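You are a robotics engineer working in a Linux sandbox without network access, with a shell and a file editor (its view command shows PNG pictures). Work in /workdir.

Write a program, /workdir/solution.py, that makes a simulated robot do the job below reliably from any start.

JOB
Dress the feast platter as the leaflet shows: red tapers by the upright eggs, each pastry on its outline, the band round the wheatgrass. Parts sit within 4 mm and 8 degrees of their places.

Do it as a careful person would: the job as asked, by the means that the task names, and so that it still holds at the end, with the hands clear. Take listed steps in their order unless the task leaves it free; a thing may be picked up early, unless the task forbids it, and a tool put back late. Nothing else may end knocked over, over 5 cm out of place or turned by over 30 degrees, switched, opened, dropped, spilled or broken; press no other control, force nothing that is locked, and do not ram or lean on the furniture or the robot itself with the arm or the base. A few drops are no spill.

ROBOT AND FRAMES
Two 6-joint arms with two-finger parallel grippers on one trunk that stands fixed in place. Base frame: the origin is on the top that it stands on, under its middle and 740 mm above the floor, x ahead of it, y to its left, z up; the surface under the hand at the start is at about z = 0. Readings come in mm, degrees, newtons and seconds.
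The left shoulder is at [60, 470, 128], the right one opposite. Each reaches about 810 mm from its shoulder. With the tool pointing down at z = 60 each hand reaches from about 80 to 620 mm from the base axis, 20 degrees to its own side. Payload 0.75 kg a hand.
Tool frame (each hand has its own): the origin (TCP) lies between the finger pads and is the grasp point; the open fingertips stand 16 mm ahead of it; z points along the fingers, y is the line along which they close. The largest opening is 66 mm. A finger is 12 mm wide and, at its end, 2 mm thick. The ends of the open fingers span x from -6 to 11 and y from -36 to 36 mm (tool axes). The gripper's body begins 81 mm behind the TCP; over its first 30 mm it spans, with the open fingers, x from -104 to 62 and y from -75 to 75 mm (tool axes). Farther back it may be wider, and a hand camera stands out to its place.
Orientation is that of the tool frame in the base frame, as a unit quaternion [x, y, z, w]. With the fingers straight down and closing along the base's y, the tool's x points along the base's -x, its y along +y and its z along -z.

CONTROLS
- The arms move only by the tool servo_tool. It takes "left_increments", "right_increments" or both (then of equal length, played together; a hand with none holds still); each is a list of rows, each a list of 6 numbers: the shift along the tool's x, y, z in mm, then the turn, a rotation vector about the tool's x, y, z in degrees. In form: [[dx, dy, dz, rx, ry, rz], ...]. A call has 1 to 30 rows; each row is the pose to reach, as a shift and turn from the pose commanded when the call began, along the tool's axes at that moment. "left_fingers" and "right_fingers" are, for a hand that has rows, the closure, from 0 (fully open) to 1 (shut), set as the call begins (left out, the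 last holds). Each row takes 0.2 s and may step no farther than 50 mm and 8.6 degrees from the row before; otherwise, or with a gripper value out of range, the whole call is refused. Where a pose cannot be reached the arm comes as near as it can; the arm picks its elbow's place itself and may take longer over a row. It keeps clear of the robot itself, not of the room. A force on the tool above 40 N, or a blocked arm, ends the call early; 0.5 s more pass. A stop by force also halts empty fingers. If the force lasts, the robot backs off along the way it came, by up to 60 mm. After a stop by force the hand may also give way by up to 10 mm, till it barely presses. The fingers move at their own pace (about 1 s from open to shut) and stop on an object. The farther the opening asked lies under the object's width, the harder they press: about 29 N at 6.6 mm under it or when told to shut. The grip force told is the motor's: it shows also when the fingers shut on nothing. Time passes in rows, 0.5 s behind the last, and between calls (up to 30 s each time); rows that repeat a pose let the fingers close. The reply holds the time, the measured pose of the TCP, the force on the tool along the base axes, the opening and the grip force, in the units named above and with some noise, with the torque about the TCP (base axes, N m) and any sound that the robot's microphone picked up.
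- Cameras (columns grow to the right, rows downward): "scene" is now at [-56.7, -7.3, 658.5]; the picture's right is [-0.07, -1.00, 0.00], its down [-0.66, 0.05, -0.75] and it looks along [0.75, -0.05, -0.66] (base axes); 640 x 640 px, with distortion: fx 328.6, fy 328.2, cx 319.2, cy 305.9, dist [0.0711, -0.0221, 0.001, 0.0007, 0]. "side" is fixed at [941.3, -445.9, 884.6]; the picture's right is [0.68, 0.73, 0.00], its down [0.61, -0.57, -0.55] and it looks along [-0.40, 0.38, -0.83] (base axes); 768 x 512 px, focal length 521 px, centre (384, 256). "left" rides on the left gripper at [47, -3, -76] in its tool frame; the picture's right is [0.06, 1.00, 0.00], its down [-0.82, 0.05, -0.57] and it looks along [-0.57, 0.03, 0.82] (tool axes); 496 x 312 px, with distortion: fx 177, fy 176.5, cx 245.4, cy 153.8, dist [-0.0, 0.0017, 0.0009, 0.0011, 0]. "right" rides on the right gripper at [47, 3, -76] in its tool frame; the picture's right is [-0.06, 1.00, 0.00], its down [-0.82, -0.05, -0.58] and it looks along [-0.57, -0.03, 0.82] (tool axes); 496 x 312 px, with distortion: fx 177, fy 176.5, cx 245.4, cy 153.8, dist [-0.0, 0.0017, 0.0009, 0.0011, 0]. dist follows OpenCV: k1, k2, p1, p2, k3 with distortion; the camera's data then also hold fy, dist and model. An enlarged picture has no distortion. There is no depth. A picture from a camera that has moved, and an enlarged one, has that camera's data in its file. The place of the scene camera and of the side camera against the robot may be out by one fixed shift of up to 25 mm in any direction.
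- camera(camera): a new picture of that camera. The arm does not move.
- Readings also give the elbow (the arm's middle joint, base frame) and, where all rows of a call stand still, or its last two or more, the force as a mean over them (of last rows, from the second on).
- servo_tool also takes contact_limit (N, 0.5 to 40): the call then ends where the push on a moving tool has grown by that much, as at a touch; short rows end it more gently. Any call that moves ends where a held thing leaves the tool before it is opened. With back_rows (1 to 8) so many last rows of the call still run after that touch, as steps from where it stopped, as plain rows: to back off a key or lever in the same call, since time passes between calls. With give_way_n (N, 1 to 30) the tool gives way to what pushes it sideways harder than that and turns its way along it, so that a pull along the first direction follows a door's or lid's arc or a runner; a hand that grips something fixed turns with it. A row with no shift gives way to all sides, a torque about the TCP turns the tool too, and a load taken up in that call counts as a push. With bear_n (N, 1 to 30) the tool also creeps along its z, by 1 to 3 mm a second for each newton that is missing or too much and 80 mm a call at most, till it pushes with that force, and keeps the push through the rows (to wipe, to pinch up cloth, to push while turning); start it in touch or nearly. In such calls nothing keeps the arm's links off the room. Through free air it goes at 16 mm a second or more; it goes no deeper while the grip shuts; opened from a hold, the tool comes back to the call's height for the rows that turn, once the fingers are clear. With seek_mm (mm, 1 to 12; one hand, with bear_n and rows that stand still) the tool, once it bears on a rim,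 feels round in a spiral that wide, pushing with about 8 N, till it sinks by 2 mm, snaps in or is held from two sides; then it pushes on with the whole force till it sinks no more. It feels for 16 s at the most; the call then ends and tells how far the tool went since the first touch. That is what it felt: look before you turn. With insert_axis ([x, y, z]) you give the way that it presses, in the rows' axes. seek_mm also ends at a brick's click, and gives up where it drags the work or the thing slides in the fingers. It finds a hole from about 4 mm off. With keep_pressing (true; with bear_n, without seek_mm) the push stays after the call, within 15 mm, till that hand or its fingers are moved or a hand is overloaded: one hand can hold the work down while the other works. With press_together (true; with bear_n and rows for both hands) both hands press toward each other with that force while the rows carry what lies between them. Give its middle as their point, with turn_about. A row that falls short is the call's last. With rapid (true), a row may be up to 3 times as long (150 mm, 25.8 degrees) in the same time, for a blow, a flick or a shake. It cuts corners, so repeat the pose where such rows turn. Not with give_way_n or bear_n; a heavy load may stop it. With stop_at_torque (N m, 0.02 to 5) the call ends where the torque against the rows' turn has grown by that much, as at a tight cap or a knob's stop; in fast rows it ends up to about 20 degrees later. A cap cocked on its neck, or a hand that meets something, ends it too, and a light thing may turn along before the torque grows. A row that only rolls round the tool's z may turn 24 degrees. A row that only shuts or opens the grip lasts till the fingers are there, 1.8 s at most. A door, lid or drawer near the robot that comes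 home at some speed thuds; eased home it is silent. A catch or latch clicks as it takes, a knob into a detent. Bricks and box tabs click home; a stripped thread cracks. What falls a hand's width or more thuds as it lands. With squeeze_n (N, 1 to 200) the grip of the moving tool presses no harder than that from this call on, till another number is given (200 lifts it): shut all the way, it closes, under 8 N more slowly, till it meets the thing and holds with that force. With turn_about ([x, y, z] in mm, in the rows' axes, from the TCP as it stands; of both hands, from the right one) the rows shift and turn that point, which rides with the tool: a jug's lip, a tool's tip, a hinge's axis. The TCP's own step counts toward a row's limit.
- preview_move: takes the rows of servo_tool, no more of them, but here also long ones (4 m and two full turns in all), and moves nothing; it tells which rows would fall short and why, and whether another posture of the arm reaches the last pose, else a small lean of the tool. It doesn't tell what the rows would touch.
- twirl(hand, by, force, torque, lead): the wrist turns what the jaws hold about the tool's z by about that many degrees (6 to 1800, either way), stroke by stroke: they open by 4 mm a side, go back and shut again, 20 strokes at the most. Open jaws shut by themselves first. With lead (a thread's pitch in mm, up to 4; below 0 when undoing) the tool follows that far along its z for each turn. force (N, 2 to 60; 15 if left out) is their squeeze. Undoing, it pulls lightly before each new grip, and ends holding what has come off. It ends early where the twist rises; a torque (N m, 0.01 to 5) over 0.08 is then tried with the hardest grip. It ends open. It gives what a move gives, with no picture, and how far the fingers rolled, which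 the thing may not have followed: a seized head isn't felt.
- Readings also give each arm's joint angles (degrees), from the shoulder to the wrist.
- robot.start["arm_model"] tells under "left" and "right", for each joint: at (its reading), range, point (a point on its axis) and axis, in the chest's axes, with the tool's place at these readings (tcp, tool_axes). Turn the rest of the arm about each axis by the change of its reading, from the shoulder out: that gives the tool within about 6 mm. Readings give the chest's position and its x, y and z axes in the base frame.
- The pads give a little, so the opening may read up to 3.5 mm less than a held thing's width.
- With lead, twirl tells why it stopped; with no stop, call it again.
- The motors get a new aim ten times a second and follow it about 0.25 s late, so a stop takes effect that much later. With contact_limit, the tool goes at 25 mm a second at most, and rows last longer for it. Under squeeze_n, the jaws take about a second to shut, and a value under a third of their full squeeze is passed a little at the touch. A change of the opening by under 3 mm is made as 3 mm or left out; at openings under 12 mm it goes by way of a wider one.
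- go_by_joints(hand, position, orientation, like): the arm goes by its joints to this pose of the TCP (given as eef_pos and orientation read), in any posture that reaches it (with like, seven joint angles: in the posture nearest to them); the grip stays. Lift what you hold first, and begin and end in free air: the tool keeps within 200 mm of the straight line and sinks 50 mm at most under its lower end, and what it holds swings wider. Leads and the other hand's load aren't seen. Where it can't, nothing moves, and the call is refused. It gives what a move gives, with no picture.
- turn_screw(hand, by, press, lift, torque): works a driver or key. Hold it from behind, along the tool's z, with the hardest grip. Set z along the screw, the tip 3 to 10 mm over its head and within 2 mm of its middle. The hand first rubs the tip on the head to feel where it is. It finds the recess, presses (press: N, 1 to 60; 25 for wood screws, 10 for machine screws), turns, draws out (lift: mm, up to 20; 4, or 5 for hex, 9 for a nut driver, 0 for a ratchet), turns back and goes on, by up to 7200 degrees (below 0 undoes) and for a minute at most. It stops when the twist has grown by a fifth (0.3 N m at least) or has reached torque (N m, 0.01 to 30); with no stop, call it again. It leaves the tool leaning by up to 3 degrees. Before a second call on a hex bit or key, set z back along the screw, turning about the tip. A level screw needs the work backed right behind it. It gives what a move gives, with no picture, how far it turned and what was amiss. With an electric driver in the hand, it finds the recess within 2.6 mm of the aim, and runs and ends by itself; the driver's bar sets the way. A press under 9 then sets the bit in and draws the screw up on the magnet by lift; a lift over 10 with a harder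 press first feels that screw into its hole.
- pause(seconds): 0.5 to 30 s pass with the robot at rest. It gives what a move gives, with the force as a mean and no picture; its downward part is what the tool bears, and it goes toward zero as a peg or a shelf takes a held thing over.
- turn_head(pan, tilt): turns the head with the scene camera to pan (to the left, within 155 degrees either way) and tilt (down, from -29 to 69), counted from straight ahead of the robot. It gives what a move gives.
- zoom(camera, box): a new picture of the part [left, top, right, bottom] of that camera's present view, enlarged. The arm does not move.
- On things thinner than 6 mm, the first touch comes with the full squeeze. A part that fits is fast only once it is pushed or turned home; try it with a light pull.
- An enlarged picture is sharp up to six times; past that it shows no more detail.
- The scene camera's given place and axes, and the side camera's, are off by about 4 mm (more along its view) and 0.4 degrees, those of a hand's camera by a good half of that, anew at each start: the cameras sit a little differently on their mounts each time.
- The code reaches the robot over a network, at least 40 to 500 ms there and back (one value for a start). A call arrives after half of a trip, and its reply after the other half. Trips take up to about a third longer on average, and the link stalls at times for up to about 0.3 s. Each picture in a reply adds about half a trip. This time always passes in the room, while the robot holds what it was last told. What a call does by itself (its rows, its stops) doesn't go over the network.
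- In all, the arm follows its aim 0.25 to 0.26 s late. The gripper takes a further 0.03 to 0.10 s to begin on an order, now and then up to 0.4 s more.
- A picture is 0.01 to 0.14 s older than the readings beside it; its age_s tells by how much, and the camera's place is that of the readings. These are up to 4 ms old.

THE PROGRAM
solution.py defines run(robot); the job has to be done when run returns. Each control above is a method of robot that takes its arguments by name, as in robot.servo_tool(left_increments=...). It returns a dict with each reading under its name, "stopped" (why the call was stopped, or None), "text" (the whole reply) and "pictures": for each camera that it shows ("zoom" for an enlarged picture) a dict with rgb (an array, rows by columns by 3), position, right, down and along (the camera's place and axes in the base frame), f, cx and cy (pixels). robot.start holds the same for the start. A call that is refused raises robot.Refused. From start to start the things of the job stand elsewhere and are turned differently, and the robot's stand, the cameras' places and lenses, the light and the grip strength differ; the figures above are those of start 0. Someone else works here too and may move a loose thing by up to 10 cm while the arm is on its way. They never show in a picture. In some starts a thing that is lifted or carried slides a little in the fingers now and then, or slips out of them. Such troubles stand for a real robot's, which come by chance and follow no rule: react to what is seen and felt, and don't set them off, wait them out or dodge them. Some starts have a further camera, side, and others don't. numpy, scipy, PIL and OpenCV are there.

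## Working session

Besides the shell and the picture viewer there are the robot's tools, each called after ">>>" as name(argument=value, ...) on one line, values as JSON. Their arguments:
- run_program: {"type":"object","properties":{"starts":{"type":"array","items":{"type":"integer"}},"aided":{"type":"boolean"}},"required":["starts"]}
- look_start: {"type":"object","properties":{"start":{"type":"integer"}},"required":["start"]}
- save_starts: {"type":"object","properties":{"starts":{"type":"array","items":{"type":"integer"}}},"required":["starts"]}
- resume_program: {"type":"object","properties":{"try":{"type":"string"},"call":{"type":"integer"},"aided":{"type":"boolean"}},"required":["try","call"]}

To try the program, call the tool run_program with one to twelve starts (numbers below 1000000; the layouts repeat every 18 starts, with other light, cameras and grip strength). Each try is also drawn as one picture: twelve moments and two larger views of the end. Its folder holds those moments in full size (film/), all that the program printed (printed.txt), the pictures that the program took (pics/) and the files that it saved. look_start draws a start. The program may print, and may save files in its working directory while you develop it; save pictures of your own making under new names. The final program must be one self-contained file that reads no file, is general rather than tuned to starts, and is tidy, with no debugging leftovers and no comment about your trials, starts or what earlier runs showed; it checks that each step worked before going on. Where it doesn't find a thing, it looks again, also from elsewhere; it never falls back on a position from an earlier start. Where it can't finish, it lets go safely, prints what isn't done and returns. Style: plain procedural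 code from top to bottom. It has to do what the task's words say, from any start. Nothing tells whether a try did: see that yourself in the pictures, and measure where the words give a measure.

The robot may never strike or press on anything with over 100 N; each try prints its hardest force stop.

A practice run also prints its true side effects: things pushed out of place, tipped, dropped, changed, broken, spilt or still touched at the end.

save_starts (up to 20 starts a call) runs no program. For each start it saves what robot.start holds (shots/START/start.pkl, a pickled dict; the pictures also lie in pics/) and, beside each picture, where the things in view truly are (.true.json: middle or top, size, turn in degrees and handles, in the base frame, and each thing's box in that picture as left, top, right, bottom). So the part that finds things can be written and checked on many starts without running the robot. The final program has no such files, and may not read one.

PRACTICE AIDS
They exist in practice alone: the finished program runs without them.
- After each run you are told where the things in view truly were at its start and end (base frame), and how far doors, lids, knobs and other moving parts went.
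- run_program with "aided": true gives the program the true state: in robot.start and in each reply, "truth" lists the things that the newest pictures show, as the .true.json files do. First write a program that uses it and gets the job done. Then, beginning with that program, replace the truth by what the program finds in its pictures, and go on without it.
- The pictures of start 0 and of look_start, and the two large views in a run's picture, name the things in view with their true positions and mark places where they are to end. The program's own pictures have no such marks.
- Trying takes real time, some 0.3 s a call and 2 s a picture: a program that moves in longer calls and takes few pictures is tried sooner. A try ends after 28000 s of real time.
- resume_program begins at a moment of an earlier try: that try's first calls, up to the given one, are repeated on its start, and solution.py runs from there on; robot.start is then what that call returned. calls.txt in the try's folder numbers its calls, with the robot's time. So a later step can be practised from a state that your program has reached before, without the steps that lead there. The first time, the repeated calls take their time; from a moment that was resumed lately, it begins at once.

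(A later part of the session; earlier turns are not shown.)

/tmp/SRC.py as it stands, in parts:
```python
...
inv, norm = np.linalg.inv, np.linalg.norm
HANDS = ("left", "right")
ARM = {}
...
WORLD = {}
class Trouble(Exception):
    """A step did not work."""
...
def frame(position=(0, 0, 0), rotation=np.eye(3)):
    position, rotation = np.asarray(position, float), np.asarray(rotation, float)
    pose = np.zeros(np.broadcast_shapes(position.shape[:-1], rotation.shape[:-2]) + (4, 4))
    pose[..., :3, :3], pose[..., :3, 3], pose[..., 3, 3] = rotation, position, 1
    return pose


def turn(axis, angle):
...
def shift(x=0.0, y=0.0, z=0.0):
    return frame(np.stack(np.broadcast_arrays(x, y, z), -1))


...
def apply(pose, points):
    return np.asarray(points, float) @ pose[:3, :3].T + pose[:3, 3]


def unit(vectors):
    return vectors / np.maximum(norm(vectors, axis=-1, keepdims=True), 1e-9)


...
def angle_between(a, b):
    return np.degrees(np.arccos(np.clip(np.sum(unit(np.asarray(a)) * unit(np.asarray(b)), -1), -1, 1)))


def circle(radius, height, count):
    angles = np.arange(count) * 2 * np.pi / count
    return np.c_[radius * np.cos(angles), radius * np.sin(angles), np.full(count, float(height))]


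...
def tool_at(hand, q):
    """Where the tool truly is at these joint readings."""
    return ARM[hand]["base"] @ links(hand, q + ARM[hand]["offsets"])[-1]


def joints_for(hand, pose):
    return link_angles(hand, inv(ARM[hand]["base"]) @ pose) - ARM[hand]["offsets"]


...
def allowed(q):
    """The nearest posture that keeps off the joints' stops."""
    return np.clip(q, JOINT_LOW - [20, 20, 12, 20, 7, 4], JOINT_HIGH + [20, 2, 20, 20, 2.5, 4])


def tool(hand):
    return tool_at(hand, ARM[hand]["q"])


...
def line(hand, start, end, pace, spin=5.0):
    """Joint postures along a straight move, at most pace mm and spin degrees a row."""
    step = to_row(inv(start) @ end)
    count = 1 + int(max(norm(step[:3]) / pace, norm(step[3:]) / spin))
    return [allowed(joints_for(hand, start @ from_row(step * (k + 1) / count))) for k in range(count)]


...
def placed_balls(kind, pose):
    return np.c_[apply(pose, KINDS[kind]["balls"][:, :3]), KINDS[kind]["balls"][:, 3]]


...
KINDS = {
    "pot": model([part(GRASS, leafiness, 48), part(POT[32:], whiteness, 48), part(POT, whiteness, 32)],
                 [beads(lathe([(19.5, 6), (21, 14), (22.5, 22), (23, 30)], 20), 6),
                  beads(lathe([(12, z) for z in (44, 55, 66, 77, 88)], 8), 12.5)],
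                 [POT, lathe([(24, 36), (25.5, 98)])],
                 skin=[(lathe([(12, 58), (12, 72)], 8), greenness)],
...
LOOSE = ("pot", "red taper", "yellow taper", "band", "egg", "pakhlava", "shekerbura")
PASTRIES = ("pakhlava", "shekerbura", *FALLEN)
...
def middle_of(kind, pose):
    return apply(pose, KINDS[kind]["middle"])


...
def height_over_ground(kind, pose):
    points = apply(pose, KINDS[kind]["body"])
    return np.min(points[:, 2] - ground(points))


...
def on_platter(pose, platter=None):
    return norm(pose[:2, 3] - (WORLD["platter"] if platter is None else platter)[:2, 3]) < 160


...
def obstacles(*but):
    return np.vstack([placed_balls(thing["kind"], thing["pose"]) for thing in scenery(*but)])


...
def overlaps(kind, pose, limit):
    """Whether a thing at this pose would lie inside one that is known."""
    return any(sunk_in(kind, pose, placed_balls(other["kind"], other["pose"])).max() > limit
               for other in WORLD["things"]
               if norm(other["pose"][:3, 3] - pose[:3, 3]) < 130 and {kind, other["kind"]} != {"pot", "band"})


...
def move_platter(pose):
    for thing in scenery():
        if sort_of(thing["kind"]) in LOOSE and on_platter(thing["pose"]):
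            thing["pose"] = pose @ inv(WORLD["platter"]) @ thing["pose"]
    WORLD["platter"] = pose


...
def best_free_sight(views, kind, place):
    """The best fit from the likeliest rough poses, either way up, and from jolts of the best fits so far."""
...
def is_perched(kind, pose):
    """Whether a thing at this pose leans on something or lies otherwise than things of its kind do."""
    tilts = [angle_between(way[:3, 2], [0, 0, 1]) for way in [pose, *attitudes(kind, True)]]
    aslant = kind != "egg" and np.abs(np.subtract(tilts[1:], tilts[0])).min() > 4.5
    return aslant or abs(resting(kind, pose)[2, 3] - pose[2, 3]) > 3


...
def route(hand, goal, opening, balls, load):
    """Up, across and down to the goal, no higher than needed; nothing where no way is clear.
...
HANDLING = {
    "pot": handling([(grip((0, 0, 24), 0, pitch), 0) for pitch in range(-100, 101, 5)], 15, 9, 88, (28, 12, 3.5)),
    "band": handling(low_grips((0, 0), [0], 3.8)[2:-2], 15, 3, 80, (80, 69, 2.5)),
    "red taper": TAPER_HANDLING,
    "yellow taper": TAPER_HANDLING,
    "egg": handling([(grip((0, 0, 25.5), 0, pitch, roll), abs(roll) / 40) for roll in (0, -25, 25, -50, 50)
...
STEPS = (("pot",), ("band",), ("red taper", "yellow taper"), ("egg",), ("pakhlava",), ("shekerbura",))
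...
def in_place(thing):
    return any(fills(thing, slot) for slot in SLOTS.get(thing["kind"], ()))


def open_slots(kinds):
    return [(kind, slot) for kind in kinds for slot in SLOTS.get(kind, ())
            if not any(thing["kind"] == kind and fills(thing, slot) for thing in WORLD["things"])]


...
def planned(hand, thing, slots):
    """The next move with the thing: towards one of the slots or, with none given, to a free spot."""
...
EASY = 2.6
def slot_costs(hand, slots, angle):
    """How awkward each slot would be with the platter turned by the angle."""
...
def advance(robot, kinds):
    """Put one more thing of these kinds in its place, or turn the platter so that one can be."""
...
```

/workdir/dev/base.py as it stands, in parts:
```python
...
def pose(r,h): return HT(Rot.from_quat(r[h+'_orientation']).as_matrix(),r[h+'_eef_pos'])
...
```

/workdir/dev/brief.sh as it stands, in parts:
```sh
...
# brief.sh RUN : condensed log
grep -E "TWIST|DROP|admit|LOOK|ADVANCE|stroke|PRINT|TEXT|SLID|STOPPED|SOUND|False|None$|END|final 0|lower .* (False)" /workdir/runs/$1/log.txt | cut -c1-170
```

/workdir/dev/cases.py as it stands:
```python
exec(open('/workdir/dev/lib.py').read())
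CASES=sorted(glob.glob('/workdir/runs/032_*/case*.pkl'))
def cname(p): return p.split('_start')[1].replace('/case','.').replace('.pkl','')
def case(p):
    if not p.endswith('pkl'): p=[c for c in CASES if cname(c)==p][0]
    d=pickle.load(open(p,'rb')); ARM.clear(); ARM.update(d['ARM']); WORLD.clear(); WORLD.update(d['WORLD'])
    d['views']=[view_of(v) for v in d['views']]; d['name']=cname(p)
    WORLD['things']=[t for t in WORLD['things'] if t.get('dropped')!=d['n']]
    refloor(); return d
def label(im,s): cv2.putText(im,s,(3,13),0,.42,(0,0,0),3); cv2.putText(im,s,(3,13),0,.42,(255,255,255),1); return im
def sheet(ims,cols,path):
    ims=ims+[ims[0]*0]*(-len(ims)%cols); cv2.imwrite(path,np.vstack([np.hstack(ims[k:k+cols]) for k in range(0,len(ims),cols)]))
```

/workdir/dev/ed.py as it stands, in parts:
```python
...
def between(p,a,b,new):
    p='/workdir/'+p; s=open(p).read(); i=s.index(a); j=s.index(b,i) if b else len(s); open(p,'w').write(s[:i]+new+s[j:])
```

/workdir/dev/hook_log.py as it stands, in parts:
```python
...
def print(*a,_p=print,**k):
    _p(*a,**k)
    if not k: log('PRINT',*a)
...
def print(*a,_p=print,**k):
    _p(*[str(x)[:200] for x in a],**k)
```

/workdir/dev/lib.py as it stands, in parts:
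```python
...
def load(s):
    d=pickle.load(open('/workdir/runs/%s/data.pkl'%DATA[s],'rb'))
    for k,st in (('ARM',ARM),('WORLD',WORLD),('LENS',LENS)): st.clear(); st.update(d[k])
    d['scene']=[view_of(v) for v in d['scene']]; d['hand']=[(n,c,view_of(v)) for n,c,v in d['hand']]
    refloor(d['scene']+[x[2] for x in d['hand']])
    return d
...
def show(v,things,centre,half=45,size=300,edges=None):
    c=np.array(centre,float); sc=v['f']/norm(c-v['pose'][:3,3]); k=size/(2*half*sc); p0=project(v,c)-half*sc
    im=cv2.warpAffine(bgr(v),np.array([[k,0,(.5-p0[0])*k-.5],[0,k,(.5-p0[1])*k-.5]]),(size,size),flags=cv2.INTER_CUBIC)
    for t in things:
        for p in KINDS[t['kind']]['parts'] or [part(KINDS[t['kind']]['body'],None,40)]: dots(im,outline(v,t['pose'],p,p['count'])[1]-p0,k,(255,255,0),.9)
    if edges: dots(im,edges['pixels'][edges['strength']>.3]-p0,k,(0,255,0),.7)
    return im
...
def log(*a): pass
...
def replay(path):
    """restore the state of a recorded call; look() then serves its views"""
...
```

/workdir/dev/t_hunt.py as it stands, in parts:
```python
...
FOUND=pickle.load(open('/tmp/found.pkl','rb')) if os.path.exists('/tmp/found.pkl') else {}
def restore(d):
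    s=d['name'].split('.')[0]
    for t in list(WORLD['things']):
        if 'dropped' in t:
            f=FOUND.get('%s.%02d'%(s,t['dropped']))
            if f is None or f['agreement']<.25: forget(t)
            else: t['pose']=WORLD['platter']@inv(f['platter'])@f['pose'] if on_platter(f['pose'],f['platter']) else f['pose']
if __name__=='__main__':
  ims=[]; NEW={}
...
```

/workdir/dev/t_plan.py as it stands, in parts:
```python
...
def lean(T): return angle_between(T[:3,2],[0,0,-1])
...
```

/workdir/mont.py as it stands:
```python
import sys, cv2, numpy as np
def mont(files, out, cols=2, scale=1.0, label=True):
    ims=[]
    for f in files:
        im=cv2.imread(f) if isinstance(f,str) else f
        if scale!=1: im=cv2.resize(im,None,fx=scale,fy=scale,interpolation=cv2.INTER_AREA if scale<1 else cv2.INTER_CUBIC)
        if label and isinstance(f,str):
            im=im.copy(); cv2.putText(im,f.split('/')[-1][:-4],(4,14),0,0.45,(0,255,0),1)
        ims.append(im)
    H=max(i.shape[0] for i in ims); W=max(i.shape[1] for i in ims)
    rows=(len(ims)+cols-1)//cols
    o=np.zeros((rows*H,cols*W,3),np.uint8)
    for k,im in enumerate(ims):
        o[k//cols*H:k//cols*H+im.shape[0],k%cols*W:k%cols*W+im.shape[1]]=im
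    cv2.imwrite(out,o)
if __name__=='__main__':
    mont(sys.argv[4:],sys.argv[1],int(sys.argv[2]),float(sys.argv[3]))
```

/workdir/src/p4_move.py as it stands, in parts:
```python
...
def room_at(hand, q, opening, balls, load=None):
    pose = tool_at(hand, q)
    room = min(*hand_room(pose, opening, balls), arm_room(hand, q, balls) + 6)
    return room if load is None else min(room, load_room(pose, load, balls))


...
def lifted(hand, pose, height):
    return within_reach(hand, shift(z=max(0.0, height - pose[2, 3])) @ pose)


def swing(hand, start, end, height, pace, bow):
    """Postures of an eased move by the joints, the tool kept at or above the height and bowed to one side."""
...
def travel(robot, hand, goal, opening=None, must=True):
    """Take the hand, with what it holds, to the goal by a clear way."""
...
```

```bash
cd /workdir && python3 - <<'EOF'
import pickle
f=pickle.load(open('/tmp/found.pkl','rb'))
for k in 'AB': f.update(pickle.load(open('/tmp/found_%s.pkl'%k,'rb')))
pickle.dump(f,open('/tmp/found.pkl','wb')); pickle.dump(f,open('dev/found032.pkl','wb'))
EOF
cat > dev/t_false.py <<'EOF'
__name__='x'; exec(open('/workdir/dev/t_hunt.py').read())
K=['pakhlava','shekerbura','band','red taper','yellow taper','egg','pot','pakhlava','shekerbura']
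for i,p in enumerate(CASES):
    d=case(p); restore(d); f=FOUND[d['name']]
    if f['agreement']<.42: continue
    WORLD['things'].append(dict(kind=f['kind'],pose=f['pose']))
    kind=K[i%len(K)]; b=best_free_sight(d['views'],kind,d['place']); m=middle_of(kind,b['pose'])
    print(d['name'],kind[:4],'a %.2f'%b['agreement'],'clear',b['clear'],'each',(b['borne']/np.maximum(b['clear'],1)).round(2)*100,'h %.1f'%height_over_ground(kind,b['pose']),'d %.0f'%norm((m-d['place'])[:2]),'OVL' if overlaps(kind,b['pose'],7) else '',flush=True)
EOF
cat > dev/t_perch.py <<'EOF'
__name__='x'; exec(open('/workdir/dev/t_hunt.py').read())
def turn_platter(robot,angle): move_platter(WORLD['platter']@turn('z',angle)); TURNS.append(angle)
def transfer(robot,hand,thing,slots):
    m=planned(hand,thing,slots); lean=lambda T:angle_between(T[:3,2],[0,0,-1])
    OUT.append('%s %s lean %.0f open %.0f '%(hand[0],thing['kind'][:14],lean(m['take']),m['opening'])+('-> %s tilt %.0f lean %.0f'%(m['goal'][:3,3].round(),angle_between(m['goal'][:3,2],[0,0,1]),lean(m['put'])) if 'put' in m else 'TWIST'))
    raise StopIteration
def look_around(*a): raise Trouble('look around')
for p in CASES:
    n=cname(p)
    if sys.argv[1:] and not any(n==a or n.split('.')[0]==a for a in sys.argv[1:]): continue
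    f=FOUND[n]
    if f['agreement']<.33: continue
    d=case(p); kind=f['kind']; pose=f['pose']
    WORLD['things']=[t for t in WORLD['things'] if 'dropped' not in t and (not on_platter(t['pose']) or in_place(t))]
    for h in HANDS: ARM[h]['held']=None
    how="" if kind not in PASTRIES or pose[2,2]>0.75 else "overturned "
    t=dict(kind=how+kind,pose=pose,perched=is_perched(kind,pose)); WORLD['things'].append(t)
    if not on_platter(pose): WORLD['things']=[x for x in WORLD['things'] if x is t or x['kind']!=kind]
    step=[s for s in STEPS if kind in s][0]; WORLD['abandoned']=[s for s in STEPS if s!=step]; WORLD['doubt']=1
    TURNS=[]; OUT=[]; t0=time.time(); r=norm(middle_of(kind,pose)[:2]-WORLD['platter'][:2,3])
    try:
        for _ in range(4): advance(None,step)
    except StopIteration: pass
    except Trouble as e: OUT.append('!!! %s'%e)
    print(n,kind[:4],'tilt %.0f h %.0f r %.0f'%(angle_between(pose[:3,2],[0,0,1]),height_over_ground(kind,pose),r),'%.0fs'%(time.time()-t0),TURNS,*OUT,flush=True)
EOF
export OMP_NUM_THREADS=1 OPENBLAS_NUM_THREADS=1
(python3 dev/t_false.py > /tmp/false.txt 2>&1 &); timeout 560 python3 dev/t_perch.py 2>&1 | cut -c1-130
```

```text
0.00 pakh tilt 91 h -0 r 140 3s [] l upended pakhla lean 1 open 51 -> [499. 346.  22.] tilt 43 lean 47
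0.01 shek tilt 176 h 0 r 217 1s [] l overturned she lean 14 open 55 -> [550. 344.  32.] tilt 176 lean 14
0.02 pakh tilt 90 h -1 r 202 2s [] l upended pakhla lean 1 open 51 -> [426. 299.  22.] tilt 43 lean 47
0.03 band tilt 10 h 0 r 54 0s [] r band lean 29 open 66 -> [512. -53.  41.] tilt 0 lean 20
0.04 pakh tilt 1 h 0 r 322 1s [] l pakhlava lean 5 open 53 -> [480.  65.   5.] tilt 0 lean 5
0.05 shek tilt 15 h -0 r 151 2s [] l shekerbura lean 20 open 66 -> [482. 337.  10.] tilt 0 lean 31
0.06 pakh tilt 89 h -1 r 134 2s [] l upended pakhla lean 3 open 51 -> [485. 345.  22.] tilt 43 lean 47
0.07 pakh tilt 1 h 53 r 126 1s [] l pakhlava lean 5 open 53 -> [400.   7.   5.] tilt 0 lean 5
0.08 shek tilt 98 h -2 r 87 6s [] !!! no way was found to move the upended shekerbura
0.09 pakh tilt 17 h 0 r 193 1s [] l pakhlava lean 21 open 64 -> [400.   7.   5.] tilt 0 lean 5
1.00 band tilt 1 h -0 r 264 1s [] r band lean 19 open 66 -> [530. -43.  41.] tilt 0 lean 20
1.02 yell tilt 95 h 16 r 304 1s [] r yellow taper lean 46 open 31 -> [498. -99.   5.] tilt 0 lean 50
1.03 egg tilt 19 h 7 r 152 0s [] r egg lean 19 open 66 -> [408. -43.   7.] tilt 0 lean 0
1.04 pakh tilt 90 h -1 r 352 2s [] l upended pakhla lean 1 open 51 -> [425. 300.  22.] tilt 43 lean 47
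1.05 shek tilt 19 h -1 r 187 1s [] l shekerbura lean 3 open 55 -> [469.  62.   5.] tilt 0 lean 21
1.06 pakh tilt 90 h -1 r 190 2s [] l upended pakhla lean 1 open 51 -> [425. 300.  22.] tilt 43 lean 47
1.07 shek tilt 16 h 10 r 146 0s [] l shekerbura lean 11 open 55 -> [469.  62.   5.] tilt 0 lean 5
1.08 pakh tilt 12 h 37 r 151 1s [] l pakhlava lean 12 open 64 -> [425.  18.   5.] tilt 0 lean 0
1.09 pakh tilt 24 h -0 r 149 1s [] l pakhlava lean 16 open 64 -> [425.  18.   5.] tilt 0 lean 20
12.00 pakh tilt 69 h 2 r 152 6s [-70] l overturned pak lean 36 open 64 -> [285. 235.   0.] tilt 0 lean 36
12.01 shek tilt 16 h 39 r 155 16s [40] l shekerbura lean 30 open 49 -> [439.  33.   5.] tilt 0 lean 33
12.02 pakh tilt 89 h -0 r 130 2s [] l upended pakhla lean 8 open 51 -> [574. 361.  22.] tilt 43 lean 38
12.03 band tilt 1 h -0 r 75 0s [] r band lean 24 open 66 -> [539. -37.  41.] tilt 0 lean 25
12.04 pakh tilt 76 h 8 r 128 1s [] l overturned pak lean 41 open 64 -> [570. 355.  10.] tilt 0 lean 48
12.05 shek tilt 10 h -1 r 138 8s [] l shekerbura lean 6 open 66 -> [572. 353.  10.] tilt 0 lean 5
12.06 pakh tilt 90 h 3 r 191 2s [] l upended pakhla lean 1 open 51 -> [425. 300.  22.] tilt 43 lean 47
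12.07 pakh tilt 90 h -0 r 90 2s [] l upended pakhla lean 14 open 40 -> [396. 224.  22.] tilt 43 lean 49
12.08 shek tilt 89 h 15 r 137 1s [] l overturned she lean 32 open 66 -> [396. 243.  34.] tilt 43 lean 23
12.09 pakh tilt 32 h -0 r 181 1s [] l pakhlava lean 26 open 53 -> [445.  32.   5.] tilt 0 lean 7
14.00 pakh tilt 90 h -1 r 189 2s [] l upended pakhla lean 10 open 51 -> [420. 288.  22.] tilt 43 lean 38
14.01 shek tilt 22 h -2 r 186 1s [] l shekerbura lean 11 open 66 -> [489.  85.   5.] tilt 0 lean 16
14.02 pakh tilt 18 h -0 r 153 1s [] l pakhlava lean 9 open 64 -> [436.  51.   5.] tilt 0 lean 16
14.03 band tilt 1 h 1 r 69 0s [] r band lean 24 open 66 -> [527. -31.  41.] tilt 0 lean 25
14.04 pakh tilt 0 h -0 r 412 1s [] l pakhlava lean 5 open 53 -> [470.  66.   5.] tilt 0 lean 5
14.05 shek tilt 3 h -2 r 139 9s [-30] l shekerbura lean 17 open 66 -> [470.  66.   5.] tilt 0 lean 16
14.06 pakh tilt 7 h 24 r 164 1s [] l pakhlava lean 3 open 53 -> [470.  66.   5.] tilt 0 lean 5
14.07 pakh tilt 1 h 53 r 120 0s [] l pakhlava lean 6 open 64 -> [416.  10.   5.] tilt 0 lean 5
14.08 shek tilt 147 h -0 r 147 8s [] !!! no way was found to move the upended shekerbura
14.09 pakh tilt 90 h -0 r 131 1s [] l upended pakhla lean 1 open 51 -> [426. 298.  22.] tilt 43 lean 47
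3.00 band tilt 31 h 0 r 86 0s [] r band lean 9 open 66 -> [536. -45.  41.] tilt 0 lean 40
3.01 red  tilt 90 h 7 r 15 7s [30] !!! no way was found to move the red taper
3.02 yell tilt 104 h -1 r 420 0s [] r red taper lean 10 open 31 -> [471. -44.   5.] tilt 0 lean 10
3.03 egg tilt 102 h -1 r 112 2s [] r egg lean 12 open 61 -> [ 335. -299.   25.] tilt 101 lean 11
3.04 pot tilt 1 h 19 r 116 1s [] r pot lean 30 open 66 -> [536. -45.   5.] tilt 0 lean 30
3.05 pakh tilt 55 h 0 r 278 4s [] l overturned pak lean 18 open 64 -> [427. 297.  22.] tilt 43 lean 12
3.06 shek tilt 31 h 0 r 185 5s [] l shekerbura lean 19 open 49 -> [587. 337.  10.] tilt 0 lean 21
3.08 shek tilt 51 h -2 r 175 3s [] l overturned she lean 46 open 66 -> [514. 201.  10.] tilt 0 lean 6
4.00 pakh tilt 160 h 1 r 122 1s [] l overturned pak lean 56 open 53 -> [262. 261.  32.] tilt 58 lean 50
4.01 shek tilt 141 h -1 r 81 9s [] l upended sheker lean 11 open 51 TWIST
4.02 pakh tilt 1 h 12 r 165 1s [] l pakhlava lean 4 open 53 -> [421.  48.   5.] tilt 0 lean 5
4.03 band tilt 1 h 1 r 67 0s [] r band lean 24 open 66 -> [509. -37.  41.] tilt 0 lean 25
4.04 pakh tilt 1 h 0 r 325 1s [] l pakhlava lean 1 open 53 -> [457.  73.   5.] tilt 0 lean 0
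4.05 shek tilt 166 h -1 r 135 1s [] l overturned she lean 4 open 49 -> [550. 311.  42.] tilt 166 lean 4
4.06 pakh tilt 1 h 55 r 122 0s [] l pakhlava lean 4 open 53 -> [404.  22.   5.] tilt 0 lean 5
4.07 pakh tilt 91 h -1 r 142 2s [] l upended pakhla lean 19 open 51 -> [427. 293.  22.] tilt 43 lean 56
5.00 band tilt 21 h 1 r 72 0s [] r band lean 3 open 66 -> [507. -24.  41.] tilt 0 lean 20
5.01 red  tilt 129 h 2 r 178 1s [] r yellow taper lean 0 open 31 -> [474. -80.   5.] tilt 0 lean 0
5.02 yell tilt 29 h -1 r 441 2s [] r yellow taper lean 2 open 42 -> [474. -80.   5.] tilt 0 lean 30
5.03 egg tilt 101 h -1 r 108 1s [] r egg lean 5 open 61 -> [ 497. -362.   35.] tilt 101 lean 4
5.04 pakh tilt 90 h -1 r 242 2s [] l upended pakhla lean 9 open 51 -> [426. 299.  22.] tilt 43 lean 38
5.05 shek tilt 13 h -1 r 145 1s [] l shekerbura lean 14 open 66 -> [446.  82.   5.] tilt 0 lean 7
5.06 shek tilt 177 h -0 r 185 1s [] l overturned she lean 42 open 55 -> [423. 344.  49.] tilt 64 lean 74
5.07 pakh tilt 1 h -0 r 98 1s [] l pakhlava lean 1 open 53 -> [401.  38.   5.] tilt 0 lean 0
5.08 pakh tilt 17 h -0 r 152 1s [] l pakhlava lean 7 open 64 -> [507.  98.   5.] tilt 0 lean 11
7.01 red  tilt 2 h 1 r 64 0s [] r red taper lean 12 open 31 -> [401.   7.   5.] tilt 0 lean 10
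7.02 yell tilt 25 h -1 r 330 1s [] r yellow taper lean 9 open 42 -> [436. -48.   5.] tilt 0 lean 20
7.03 egg tilt 1 h 12 r 165 0s [] r egg lean 6 open 61 -> [344.   4.   7.] tilt 0 lean 5
7.04 pot tilt 73 h 9 r 188 2s [] r pot lean 12 open 66 -> [ 441. -463.   37.] tilt 97 lean 12
7.05 pakh tilt 28 h 0 r 392 0s [] l pakhlava lean 19 open 64 -> [357.  65.   5.] tilt 0 lean 15
7.06 shek tilt 2 h -1 r 104 1s [] l shekerbura lean 15 open 66 -> [399. 112.   5.] tilt 0 lean 15
7.07 pakh tilt 0 h -0 r 51 1s [] l pakhlava lean 7 open 53 -> [357.  65.   5.] tilt 0 lean 7
7.08 shek tilt 136 h -1 r 339 2s [] l overturned she lean 30 open 44 -> [517. 346.  40.] tilt 136 lean 30
7.09 pakh tilt 6 h 18 r 124 0s [] l pakhlava lean 5 open 53 -> [357.  65.   5.] tilt 0 lean 5
7.10 pakh tilt 16 h -0 r 151 0s [] l pakhlava lean 16 open 64 -> [357.  65.   5.] tilt 0 lean 0
7.11 shek tilt 164 h -2 r 207 1s [] l overturned she lean 37 open 55 -> [525. 276.  41.] tilt 64 lean 67
8.00 pakh tilt 90 h -0 r 144 2s [] l upended pakhla lean 14 open 51 -> [273. 301.  12.] tilt 43 lean 49
8.01 shek tilt 178 h -1 r 187 6s [] !!! no way was found to move the upended shekerbura
8.02 pakh tilt 90 h -1 r 131 2s [] l upended pakhla lean 9 open 51 -> [440. 350.  22.] tilt 43 lean 38
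8.03 band tilt 19 h 1 r 90 0s [] r band lean 6 open 66 -> [505. -39.  41.] tilt 0 lean 25
8.04 pakh tilt 66 h -1 r 149 5s [] l overturned pak lean 19 open 64 -> [577. 355.  22.] tilt 43 lean 15
8.06 pakh tilt 8 h 34 r 151 1s [] l pakhlava lean 1 open 53 -> [409.  31.   5.] tilt 0 lean 7
8.07 pakh tilt 89 h -1 r 110 8s [120] l upended pakhla lean 62 open 51 -> [426. 299.  22.] tilt 43 lean 37
8.08 shek tilt 8 h -1 r 183 1s [] l shekerbura lean 24 open 66 -> [ 404. -101.    5.] tilt 0 lean 30
8.09 pakh tilt 90 h -1 r 182 3s [] l upended pakhla lean 19 open 51 -> [420. 288.  22.] tilt 43 lean 43
9.00 band tilt 1 h 1 r 231 1s [] r band lean 20 open 66 -> [504. -29.  41.] tilt 0 lean 20
9.01 red  tilt 90 h -2 r 117 3s [] !!! no way was found to move the red taper
9.02 yell tilt 91 h 1 r 308 1s [] r red taper lean 10 open 31 -> [439. -29.   5.] tilt 0 lean 10
9.03 egg tilt 105 h -1 r 117 1s [] r egg lean 20 open 66 -> [ 490. -368.   35.] tilt 101 lean 16
9.04 pakh tilt 90 h -1 r 312 2s [] l upended pakhla lean 1 open 51 -> [426. 298.  22.] tilt 43 lean 47
9.05 shek tilt 16 h -0 r 449 1s [] l shekerbura lean 6 open 55 -> [443.  77.   5.] tilt 0 lean 10
9.06 pakh tilt 51 h -0 r 140 6s [-100] l upended pakhla lean 31 open 51 -> [410. 240.  22.] tilt 43 lean 40
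9.07 pakh tilt 2 h 11 r 166 1s [] l pakhlava lean 2 open 53 -> [398.  32.   5.] tilt 0 lean 0
9.08 shek tilt 175 h -2 r 237 1s [] l overturned she lean 43 open 55 -> [413. 273.  49.] tilt 64 lean 74
```

```bash
cd /workdir && cat > /tmp/v.py <<'EOF'
__name__='x'; exec(open('/workdir/dev/t_hunt.py').read())
ims=[]
for n in ('0.08','14.08','8.01','9.01','4.01'):
    d=case(n); f=FOUND[n]; m=middle_of(f['kind'],f['pose']); print(n,m,WORLD['platter'][:2,3],f['pose'][:3,0])
    for j in (0,-1): ims.append(label(show(d['views'][j],[f],m,100,300),n))
sheet(ims,4,'/tmp/v.png')
EOF
python3 /tmp/v.py; cat /tmp/false.txt
```

```text
0.08 [459.3  11.1  21. ] [497.1 -67.1] [-0.   0.1 -1. ]
14.08 [478.8  91.7  19.9] [522.4 -49.1] [-0.4 -0.8 -0.4]
8.01 [323.9   7.3  10.4] [505.5 -39. ] [ 1.  -0.2  0. ]
9.01 [ 490.1 -145.6    9.2] [503.7 -29. ] [-0. -0. -1.]
4.01 [446.9  15.9  17.2] [508.8 -36.5] [-0.7 -0.3 -0.6]
0.00 pakh a 0.18 clear [ 90 106  49  57] each [13. 20. 23. 18.] h -0.7 d 59 
0.01 shek a 0.36 clear [ 0  0 43 96] each [ 0.  0. 14. 46.] h 47.7 d 129 
0.02 band a 0.00 clear [0 0 0 0] each [0. 0. 0. 0.] h 55.3 d 141 
0.03 red  a -0.01 clear [ 0  0  0 13] each [0. 0. 0. 0.] h -1.8 d 101 OVL
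0.04 yell a 0.00 clear [0 0 0 0] each [0. 0. 0. 0.] h 18.2 d 147 
0.05 egg a -0.08 clear [16 15  8 21] each [68. 24. 41. 32.] h -17.9 d 118 OVL
0.06 pot a 0.26 clear [ 0  0  0 45] each [ 0.  0.  0. 35.] h 58.5 d 112 
0.07 pakh a 0.23 clear [29  8  7 19] each [23. 12. 55. 15.] h 0.6 d 41 OVL
0.08 shek a 0.79 clear [ 0  0  0 66] each [ 0.  0.  0. 79.] h 18.7 d 160 
0.09 pakh a 0.57 clear [104 118  94 109] each [63. 57. 50. 55.] h -0.4 d 21 
1.00 shek a 0.15 clear [124 124 108  99] each [16. 18. 12. 14.] h 2.4 d 35 
1.02 red  a 0.26 clear [ 0  0 11 11] each [ 0.  0. 48. 93.] h 1.6 d 140 OVL
```

View /tmp/v.png

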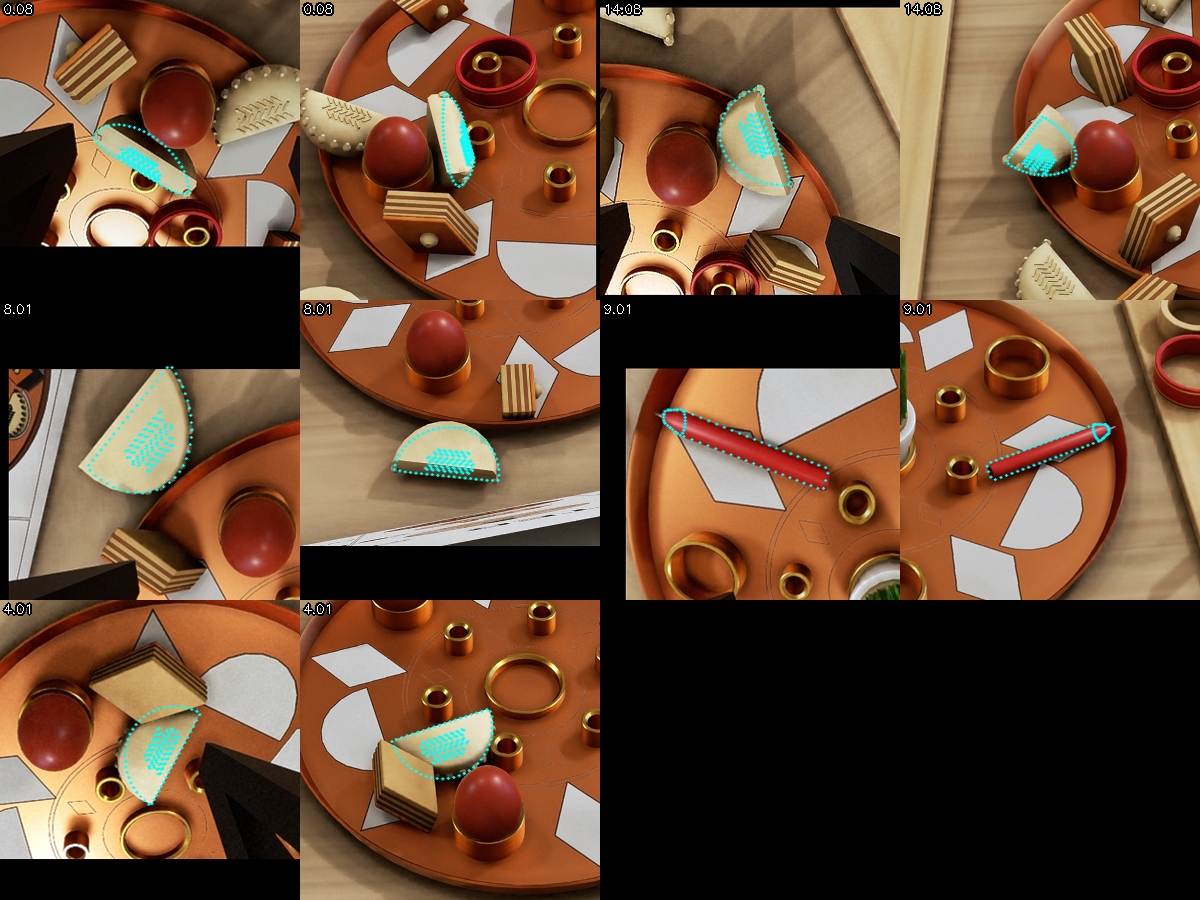

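```bash
cd /workdir && cat > dev/t_route.py <<'EOF'
# re-plan the carry that follows each first has_slid after a take; cache the problems in /tmp/carries.pkl
exec(open('/workdir/dev/lib.py').read())
def carries(dirs):
    for d in dirs:
        L=open(d+'/log.txt').read().split('\n')
        for i,l in enumerate(L):
            if ' route ' in l and 'rows' in l and ' plan ' in L[i-1] and 'final 1' in L[i-1] and ' held' in L[i-2] and 'fingers' in L[i-3]:
                c=int(l.split('/')[0]); f=[f for f in sorted(glob.glob(d+'/rec*_has_slid.pkl')) if int(f.split('rec')[1][:4])<c][-1]
                r=replay(f); h=r['args'][0]; t=ARM[h]['held']; t['pose']=tool(h)@t['in_hand']
                if t['kind'] not in LOOSE or any(x['kind'] not in KINDS for x in WORLD['things']): continue
                sl=open_slots([t['kind']]); costs=slot_costs(h,sl,0)
                try: m=planned(h,t,[s for (_,s),c in zip(sl,costs) if c<=max(EASY,costs.min())])
                except Trouble: continue
                for x in WORLD['things']: x.pop('view',0)
                yield pickle.dumps((f,h,m,dict(ARM),dict(WORLD)))
if __name__=='__main__': pickle.dump(list(carries(sys.argv[1:])),open('/workdir/dev/carries.pkl','wb'))
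EOF
export OMP_NUM_THREADS=1 OPENBLAS_NUM_THREADS=1; time timeout 570 python3 dev/t_route.py runs/031_start* ; ls -la dev/carries.pkl
```

```text
-rw-r--r-- 1 agent agent 3403130 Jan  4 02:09 dev/carries.pkl
real	1m23.432s
user	1m20.438s
sys	0m0.399s
```

```bash
cd /workdir && cat > dev/t_carry.py <<'EOF'
exec(open('/workdir/dev/lib.py').read())
out={}; ims=[]; tt=0
def draw(h,t,T,txt):
    im=np.full((330,300,3),255,np.uint8); P=lambda p:(int(150-(p[1]-(130 if h=='left' else -200))/2),int(330-(p[0]-130)/2))
    B=obstacles(); B=B[np.argsort(B[:,2]+B[:,3])]
    for b in B: g=int(max(0,220-2*(b[2]+b[3]))); cv2.circle(im,P(b),int(b[3]/2),(g,g,g),-1)
    for x in T: cv2.circle(im,P(middle_of(t['kind'],x@t['in_hand'])),2,(0,0,255),-1)
    cv2.putText(im,txt,(3,13),0,.42,(255,0,0),1); return im
for i,c in enumerate(pickle.load(open('/workdir/dev/carries.pkl','rb'))):
    f,h,m,a,w=pickle.loads(c); ARM.clear(); ARM.update(a); WORLD.clear(); WORLD.update(w); t=ARM[h]['held']
    if sys.argv[1:] and t['kind'][-3:] not in sys.argv[1:]: continue
    load=placed_balls(t['kind'],t['in_hand']); goal=shift(z=HANDLING[t['kind']]['carry'])@m['put']; t0=time.time()
    p=route(h,goal,ARM[h]['gap'],obstacles(),load); dt=time.time()-t0; tt=max(tt,dt)
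    Q=np.array([ARM[h]['q']]+p); Q=np.vstack([a+(b-a)*np.arange(4)[:,None]/4 for a,b in zip(Q,Q[1:])]); T=tool_at(h,Q)
    low=np.array([apply(x@t['in_hand'],KINDS[t['kind']]['body'])[:,2].min() for x in T])
    B=obstacles(); B=B[(B[:,2]+B[:,3]>22)]
    over=np.array([np.min(norm(apply(x,load[:,:3])[:,None,:2]-B[:,:2],axis=-1)-B[:,3]-load[:,3:])<-3 for x in T])
    L=np.r_[0,norm(np.diff(T[:,:3,3],axis=0),axis=1)]
    out.setdefault(t['kind'][-5:],[]).append((low.max(),L.sum(),L[over].sum(),len(p)))
    if low.max()>(62 if t['kind'] in PASTRIES else 48 if t['kind']=='egg' else 105): ims.append(draw(h,t,T,'%d %s low %.0f start %.0f'%(i,t['kind'][:4],low.max(),low[0])))
for k,v in out.items(): v=np.array(v); print(k,len(v),'low',np.percentile(v[:,0],[25,50,75,90,100]).round(),'len %.0f over %.0f rows %.0f'%tuple(v[:,1:].mean(0)))
print(len(ims),'slowest %.1f'%tt); ims=ims[:24]; ims+=[ims[0]*0]*(-len(ims)%6); cv2.imwrite('/tmp/v.png',np.vstack([np.hstack(ims[k:k+6]) for k in range(0,len(ims),6)]))
EOF
export OMP_NUM_THREADS=1 OPENBLAS_NUM_THREADS=1; time timeout 570 python3 dev/t_carry.py
```

```text
pot 12 low [49. 49. 51. 57. 81.] len 419 over 151 rows 26
band 12 low [120. 120. 120. 121. 121.] len 264 over 117 rows 17
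taper 72 low [ 70.  75.  94. 126. 142.] len 366 over 38 rows 26
egg 37 low [ 44.  49.  50.  91. 120.] len 384 over 139 rows 30
hlava 86 low [ 36.  41.  51.  57. 118.] len 305 over 40 rows 26
rbura 35 low [36. 44. 45. 52. 71.] len 338 over 49 rows 27
58 slowest 3.3
real	2m17.682s
user	2m15.578s
sys	0m0.220s
```

View /tmp/v.png

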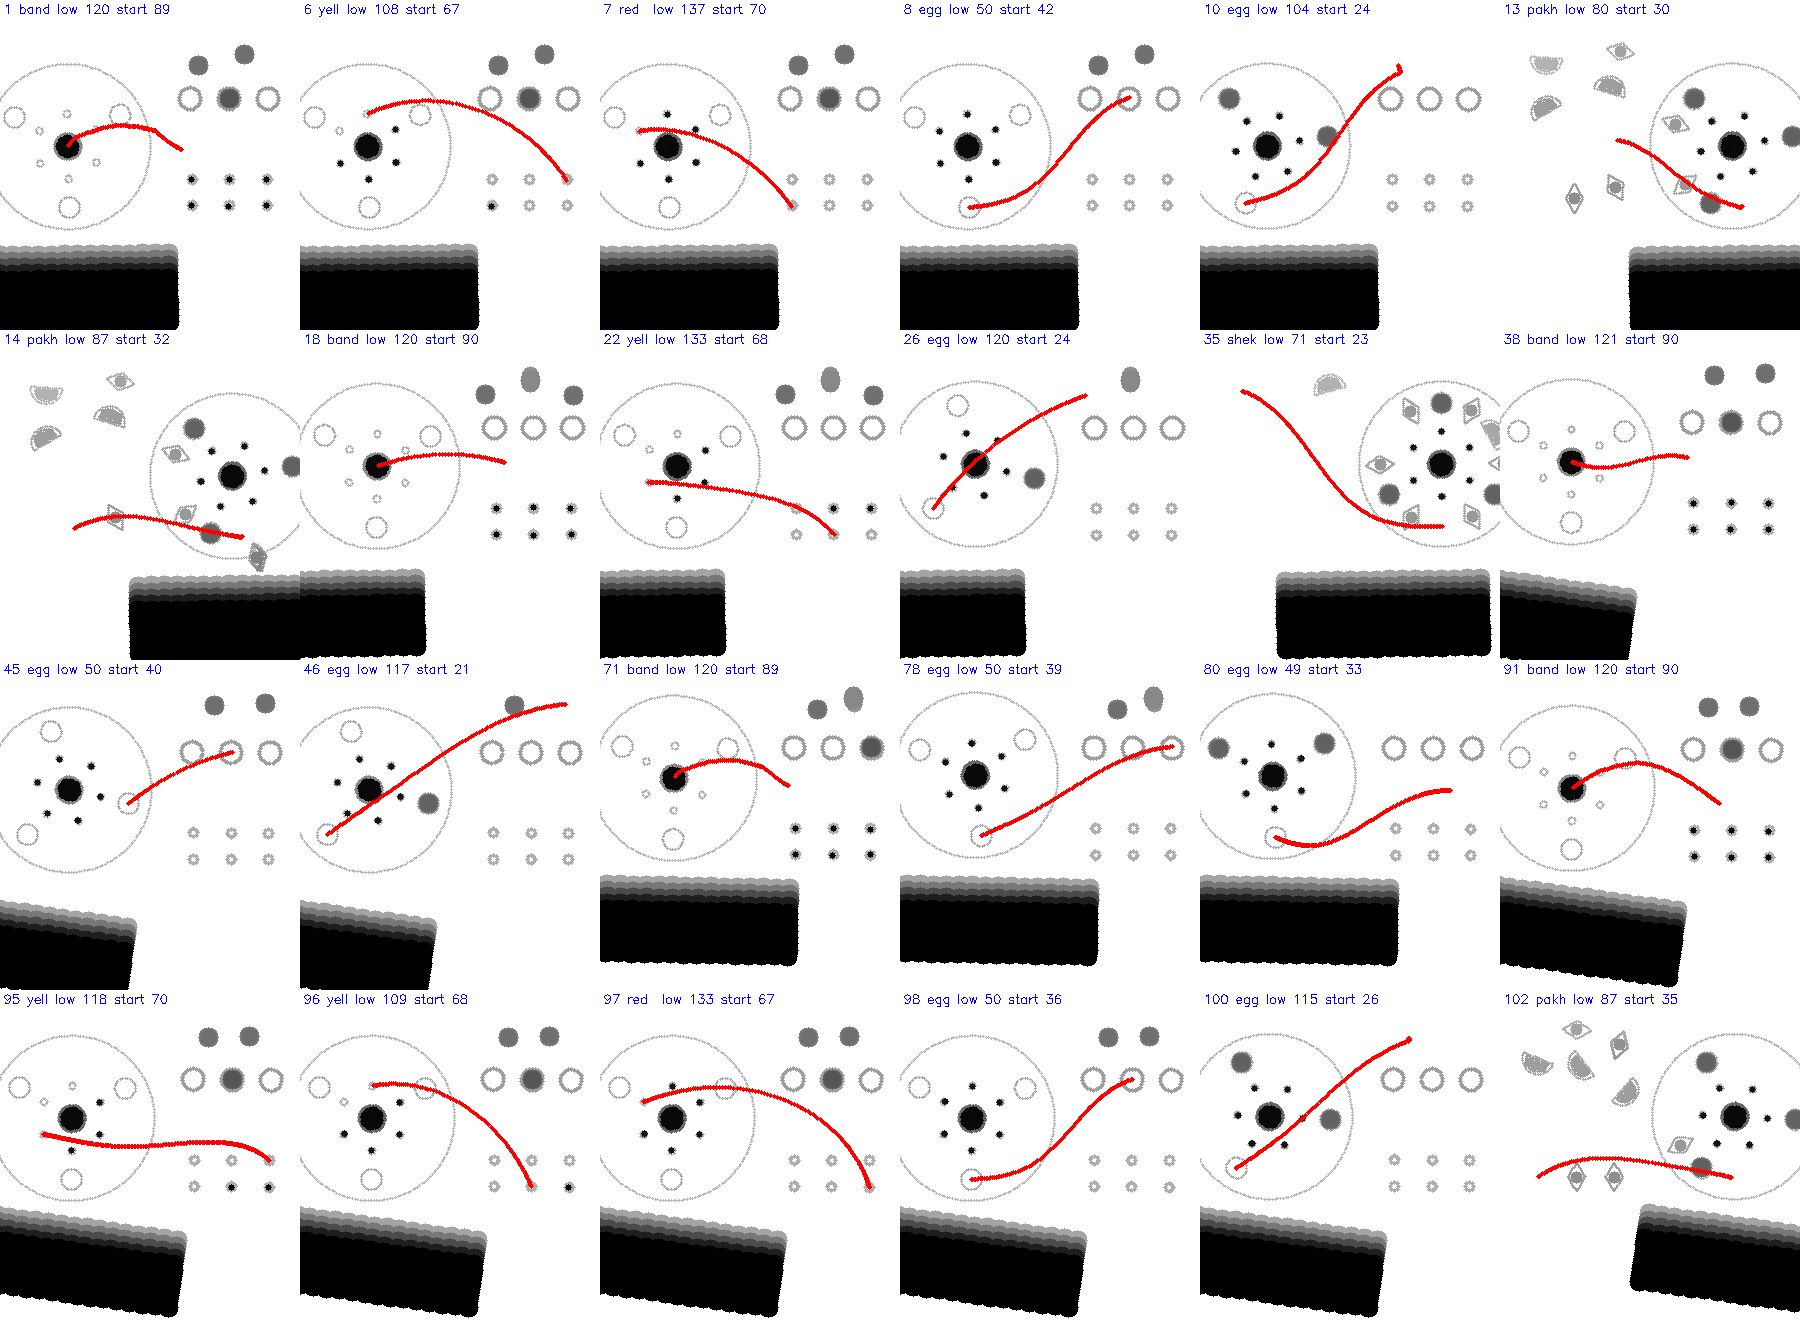

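```bash
cd /workdir && cat dev/ed.py && python3 - <<'EOF'
exec(open('dev/ed.py').read())
P='src/p4_move.py'
between(P,'def swing(','def travel(','''def swing(hand, start, end, height, pace, bow, late):
    """Postures of an eased move by the joints, the tool kept at or above the height and bowed to one side."""
    a, b = joints_for(hand, start), joints_for(hand, end)
    aside = bow * unit(np.cross([0, 0, 1], end[:3, 3] - start[:3, 3]))

    def bowed(shares):
        return frame(np.outer(np.sin(np.pi * shares ** late), aside)) @ tool_at(hand, a + np.outer(shares, b - a))

    shares = np.linspace(0, 1, 25)
    steps = inv(bowed(shares[:-1])) @ bowed(shares[1:])
    spins = np.degrees(Rotation.from_matrix(steps[:, :3, :3]).magnitude())
    rows = np.r_[0, np.cumsum(np.maximum(norm(steps[:, :3, 3], axis=1) / pace, spins / 7.5) + 1e-6)]
    times = np.linspace(0, 1, 2 + int(1.5 * rows[-1]))[1:]
    shares = np.interp(times - 0.06 * np.sin(2 * np.pi * times), rows / rows[-1], shares)
    for plain, pose in zip(a + np.outer(shares, b - a), bowed(shares)):
        raised = joints_for(hand, lifted(hand, pose, height))
        yield allowed(raised if np.abs(raised - plain).max() < 40 else plain)


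def route(hand, goal, opening, balls, load):
    """Up, across and down to the goal, no higher than needed; nothing where no way is clear.

    A load goes round things rather than over them.
    """
    start, (pace, worth_of_room, step) = tool(hand), (40, 12, 12) if load is None else (30, 3, 5)
    ends = min(room_at(hand, q, opening, balls, load) for q in (ARM[hand]["q"], joints_for(hand, goal)))
    bows = [(0, 1)] + [(side * bow, late) for bow in range(30, 0 if load is None else 190, 30)
                       for side in (-1, 1) for late in (0.7, 1.5, 4)]
    ways = itertools.product(np.arange(min(start[2, 3], goal[2, 3]), 330, step), (12, 7), bows)
    for height, needed, (bow, late) in sorted(ways, key=lambda way: way[0] - worth_of_room * way[1] + abs(way[2][0]) / 9):
        above, over = lifted(hand, start, height), lifted(hand, goal, height)
        path = line(hand, start, above, 20) if height > start[2, 3] + 1 else []
        sink = line(hand, over, goal, 15) if height > goal[2, 3] + 1 else []
        upright, path = path + sink, path + path[-1:]
        for q in swing(hand, above, over, height, pace, bow, late):
            last = path[-1] if path else ARM[hand]["q"]
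            if (np.abs(q - last).max() > (16 if bow else 90)
                    or any(room_at(hand, one, opening, balls, load) <= needed for one in (q, (q + last) / 2))):
                break
            path.append(q)
        else:
            if all(room_at(hand, q, opening, balls, load) > min(ends - 2, 4) for q in upright):
                return path + path[-1:] * bool(sink) + sink
    return None


''')
EOF
grep -n "swing(" src/*.py; export OMP_NUM_THREADS=1 OPENBLAS_NUM_THREADS=1; time timeout 570 python3 dev/t_carry.py
```

```text
def sub(p,a,b):
    p='/workdir/'+p; s=open(p).read(); assert s.count(a)==1,(p,s.count(a),a); open(p,'w').write(s.replace(a,b))
def between(p,a,b,new):
    p='/workdir/'+p; s=open(p).read(); i=s.index(a); j=s.index(b,i) if b else len(s); open(p,'w').write(s[:i]+new+s[j:])
src/p4_move.py:95:def swing(hand, start, end, height, pace, bow, late):
src/p4_move.py:129:        for q in swing(hand, above, over, height, pace, bow, late):
pot 12 low [43. 43. 47. 48. 48.] len 401 over 146 rows 24
band 12 low [121. 121. 121. 121. 121.] len 303 over 100 rows 19
taper 72 low [ 70.  73.  81. 100. 129.] len 363 over 35 rows 24
egg 37 low [ 44.  45.  47.  78. 121.] len 376 over 134 rows 28
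hlava 86 low [ 33.  36.  43.  51. 117.] len 304 over 28 rows 24
rbura 35 low [38. 38. 43. 51. 78.] len 336 over 54 rows 25
37 slowest 26.2
real	7m28.481s
user	7m20.312s
sys	0m0.307s
```

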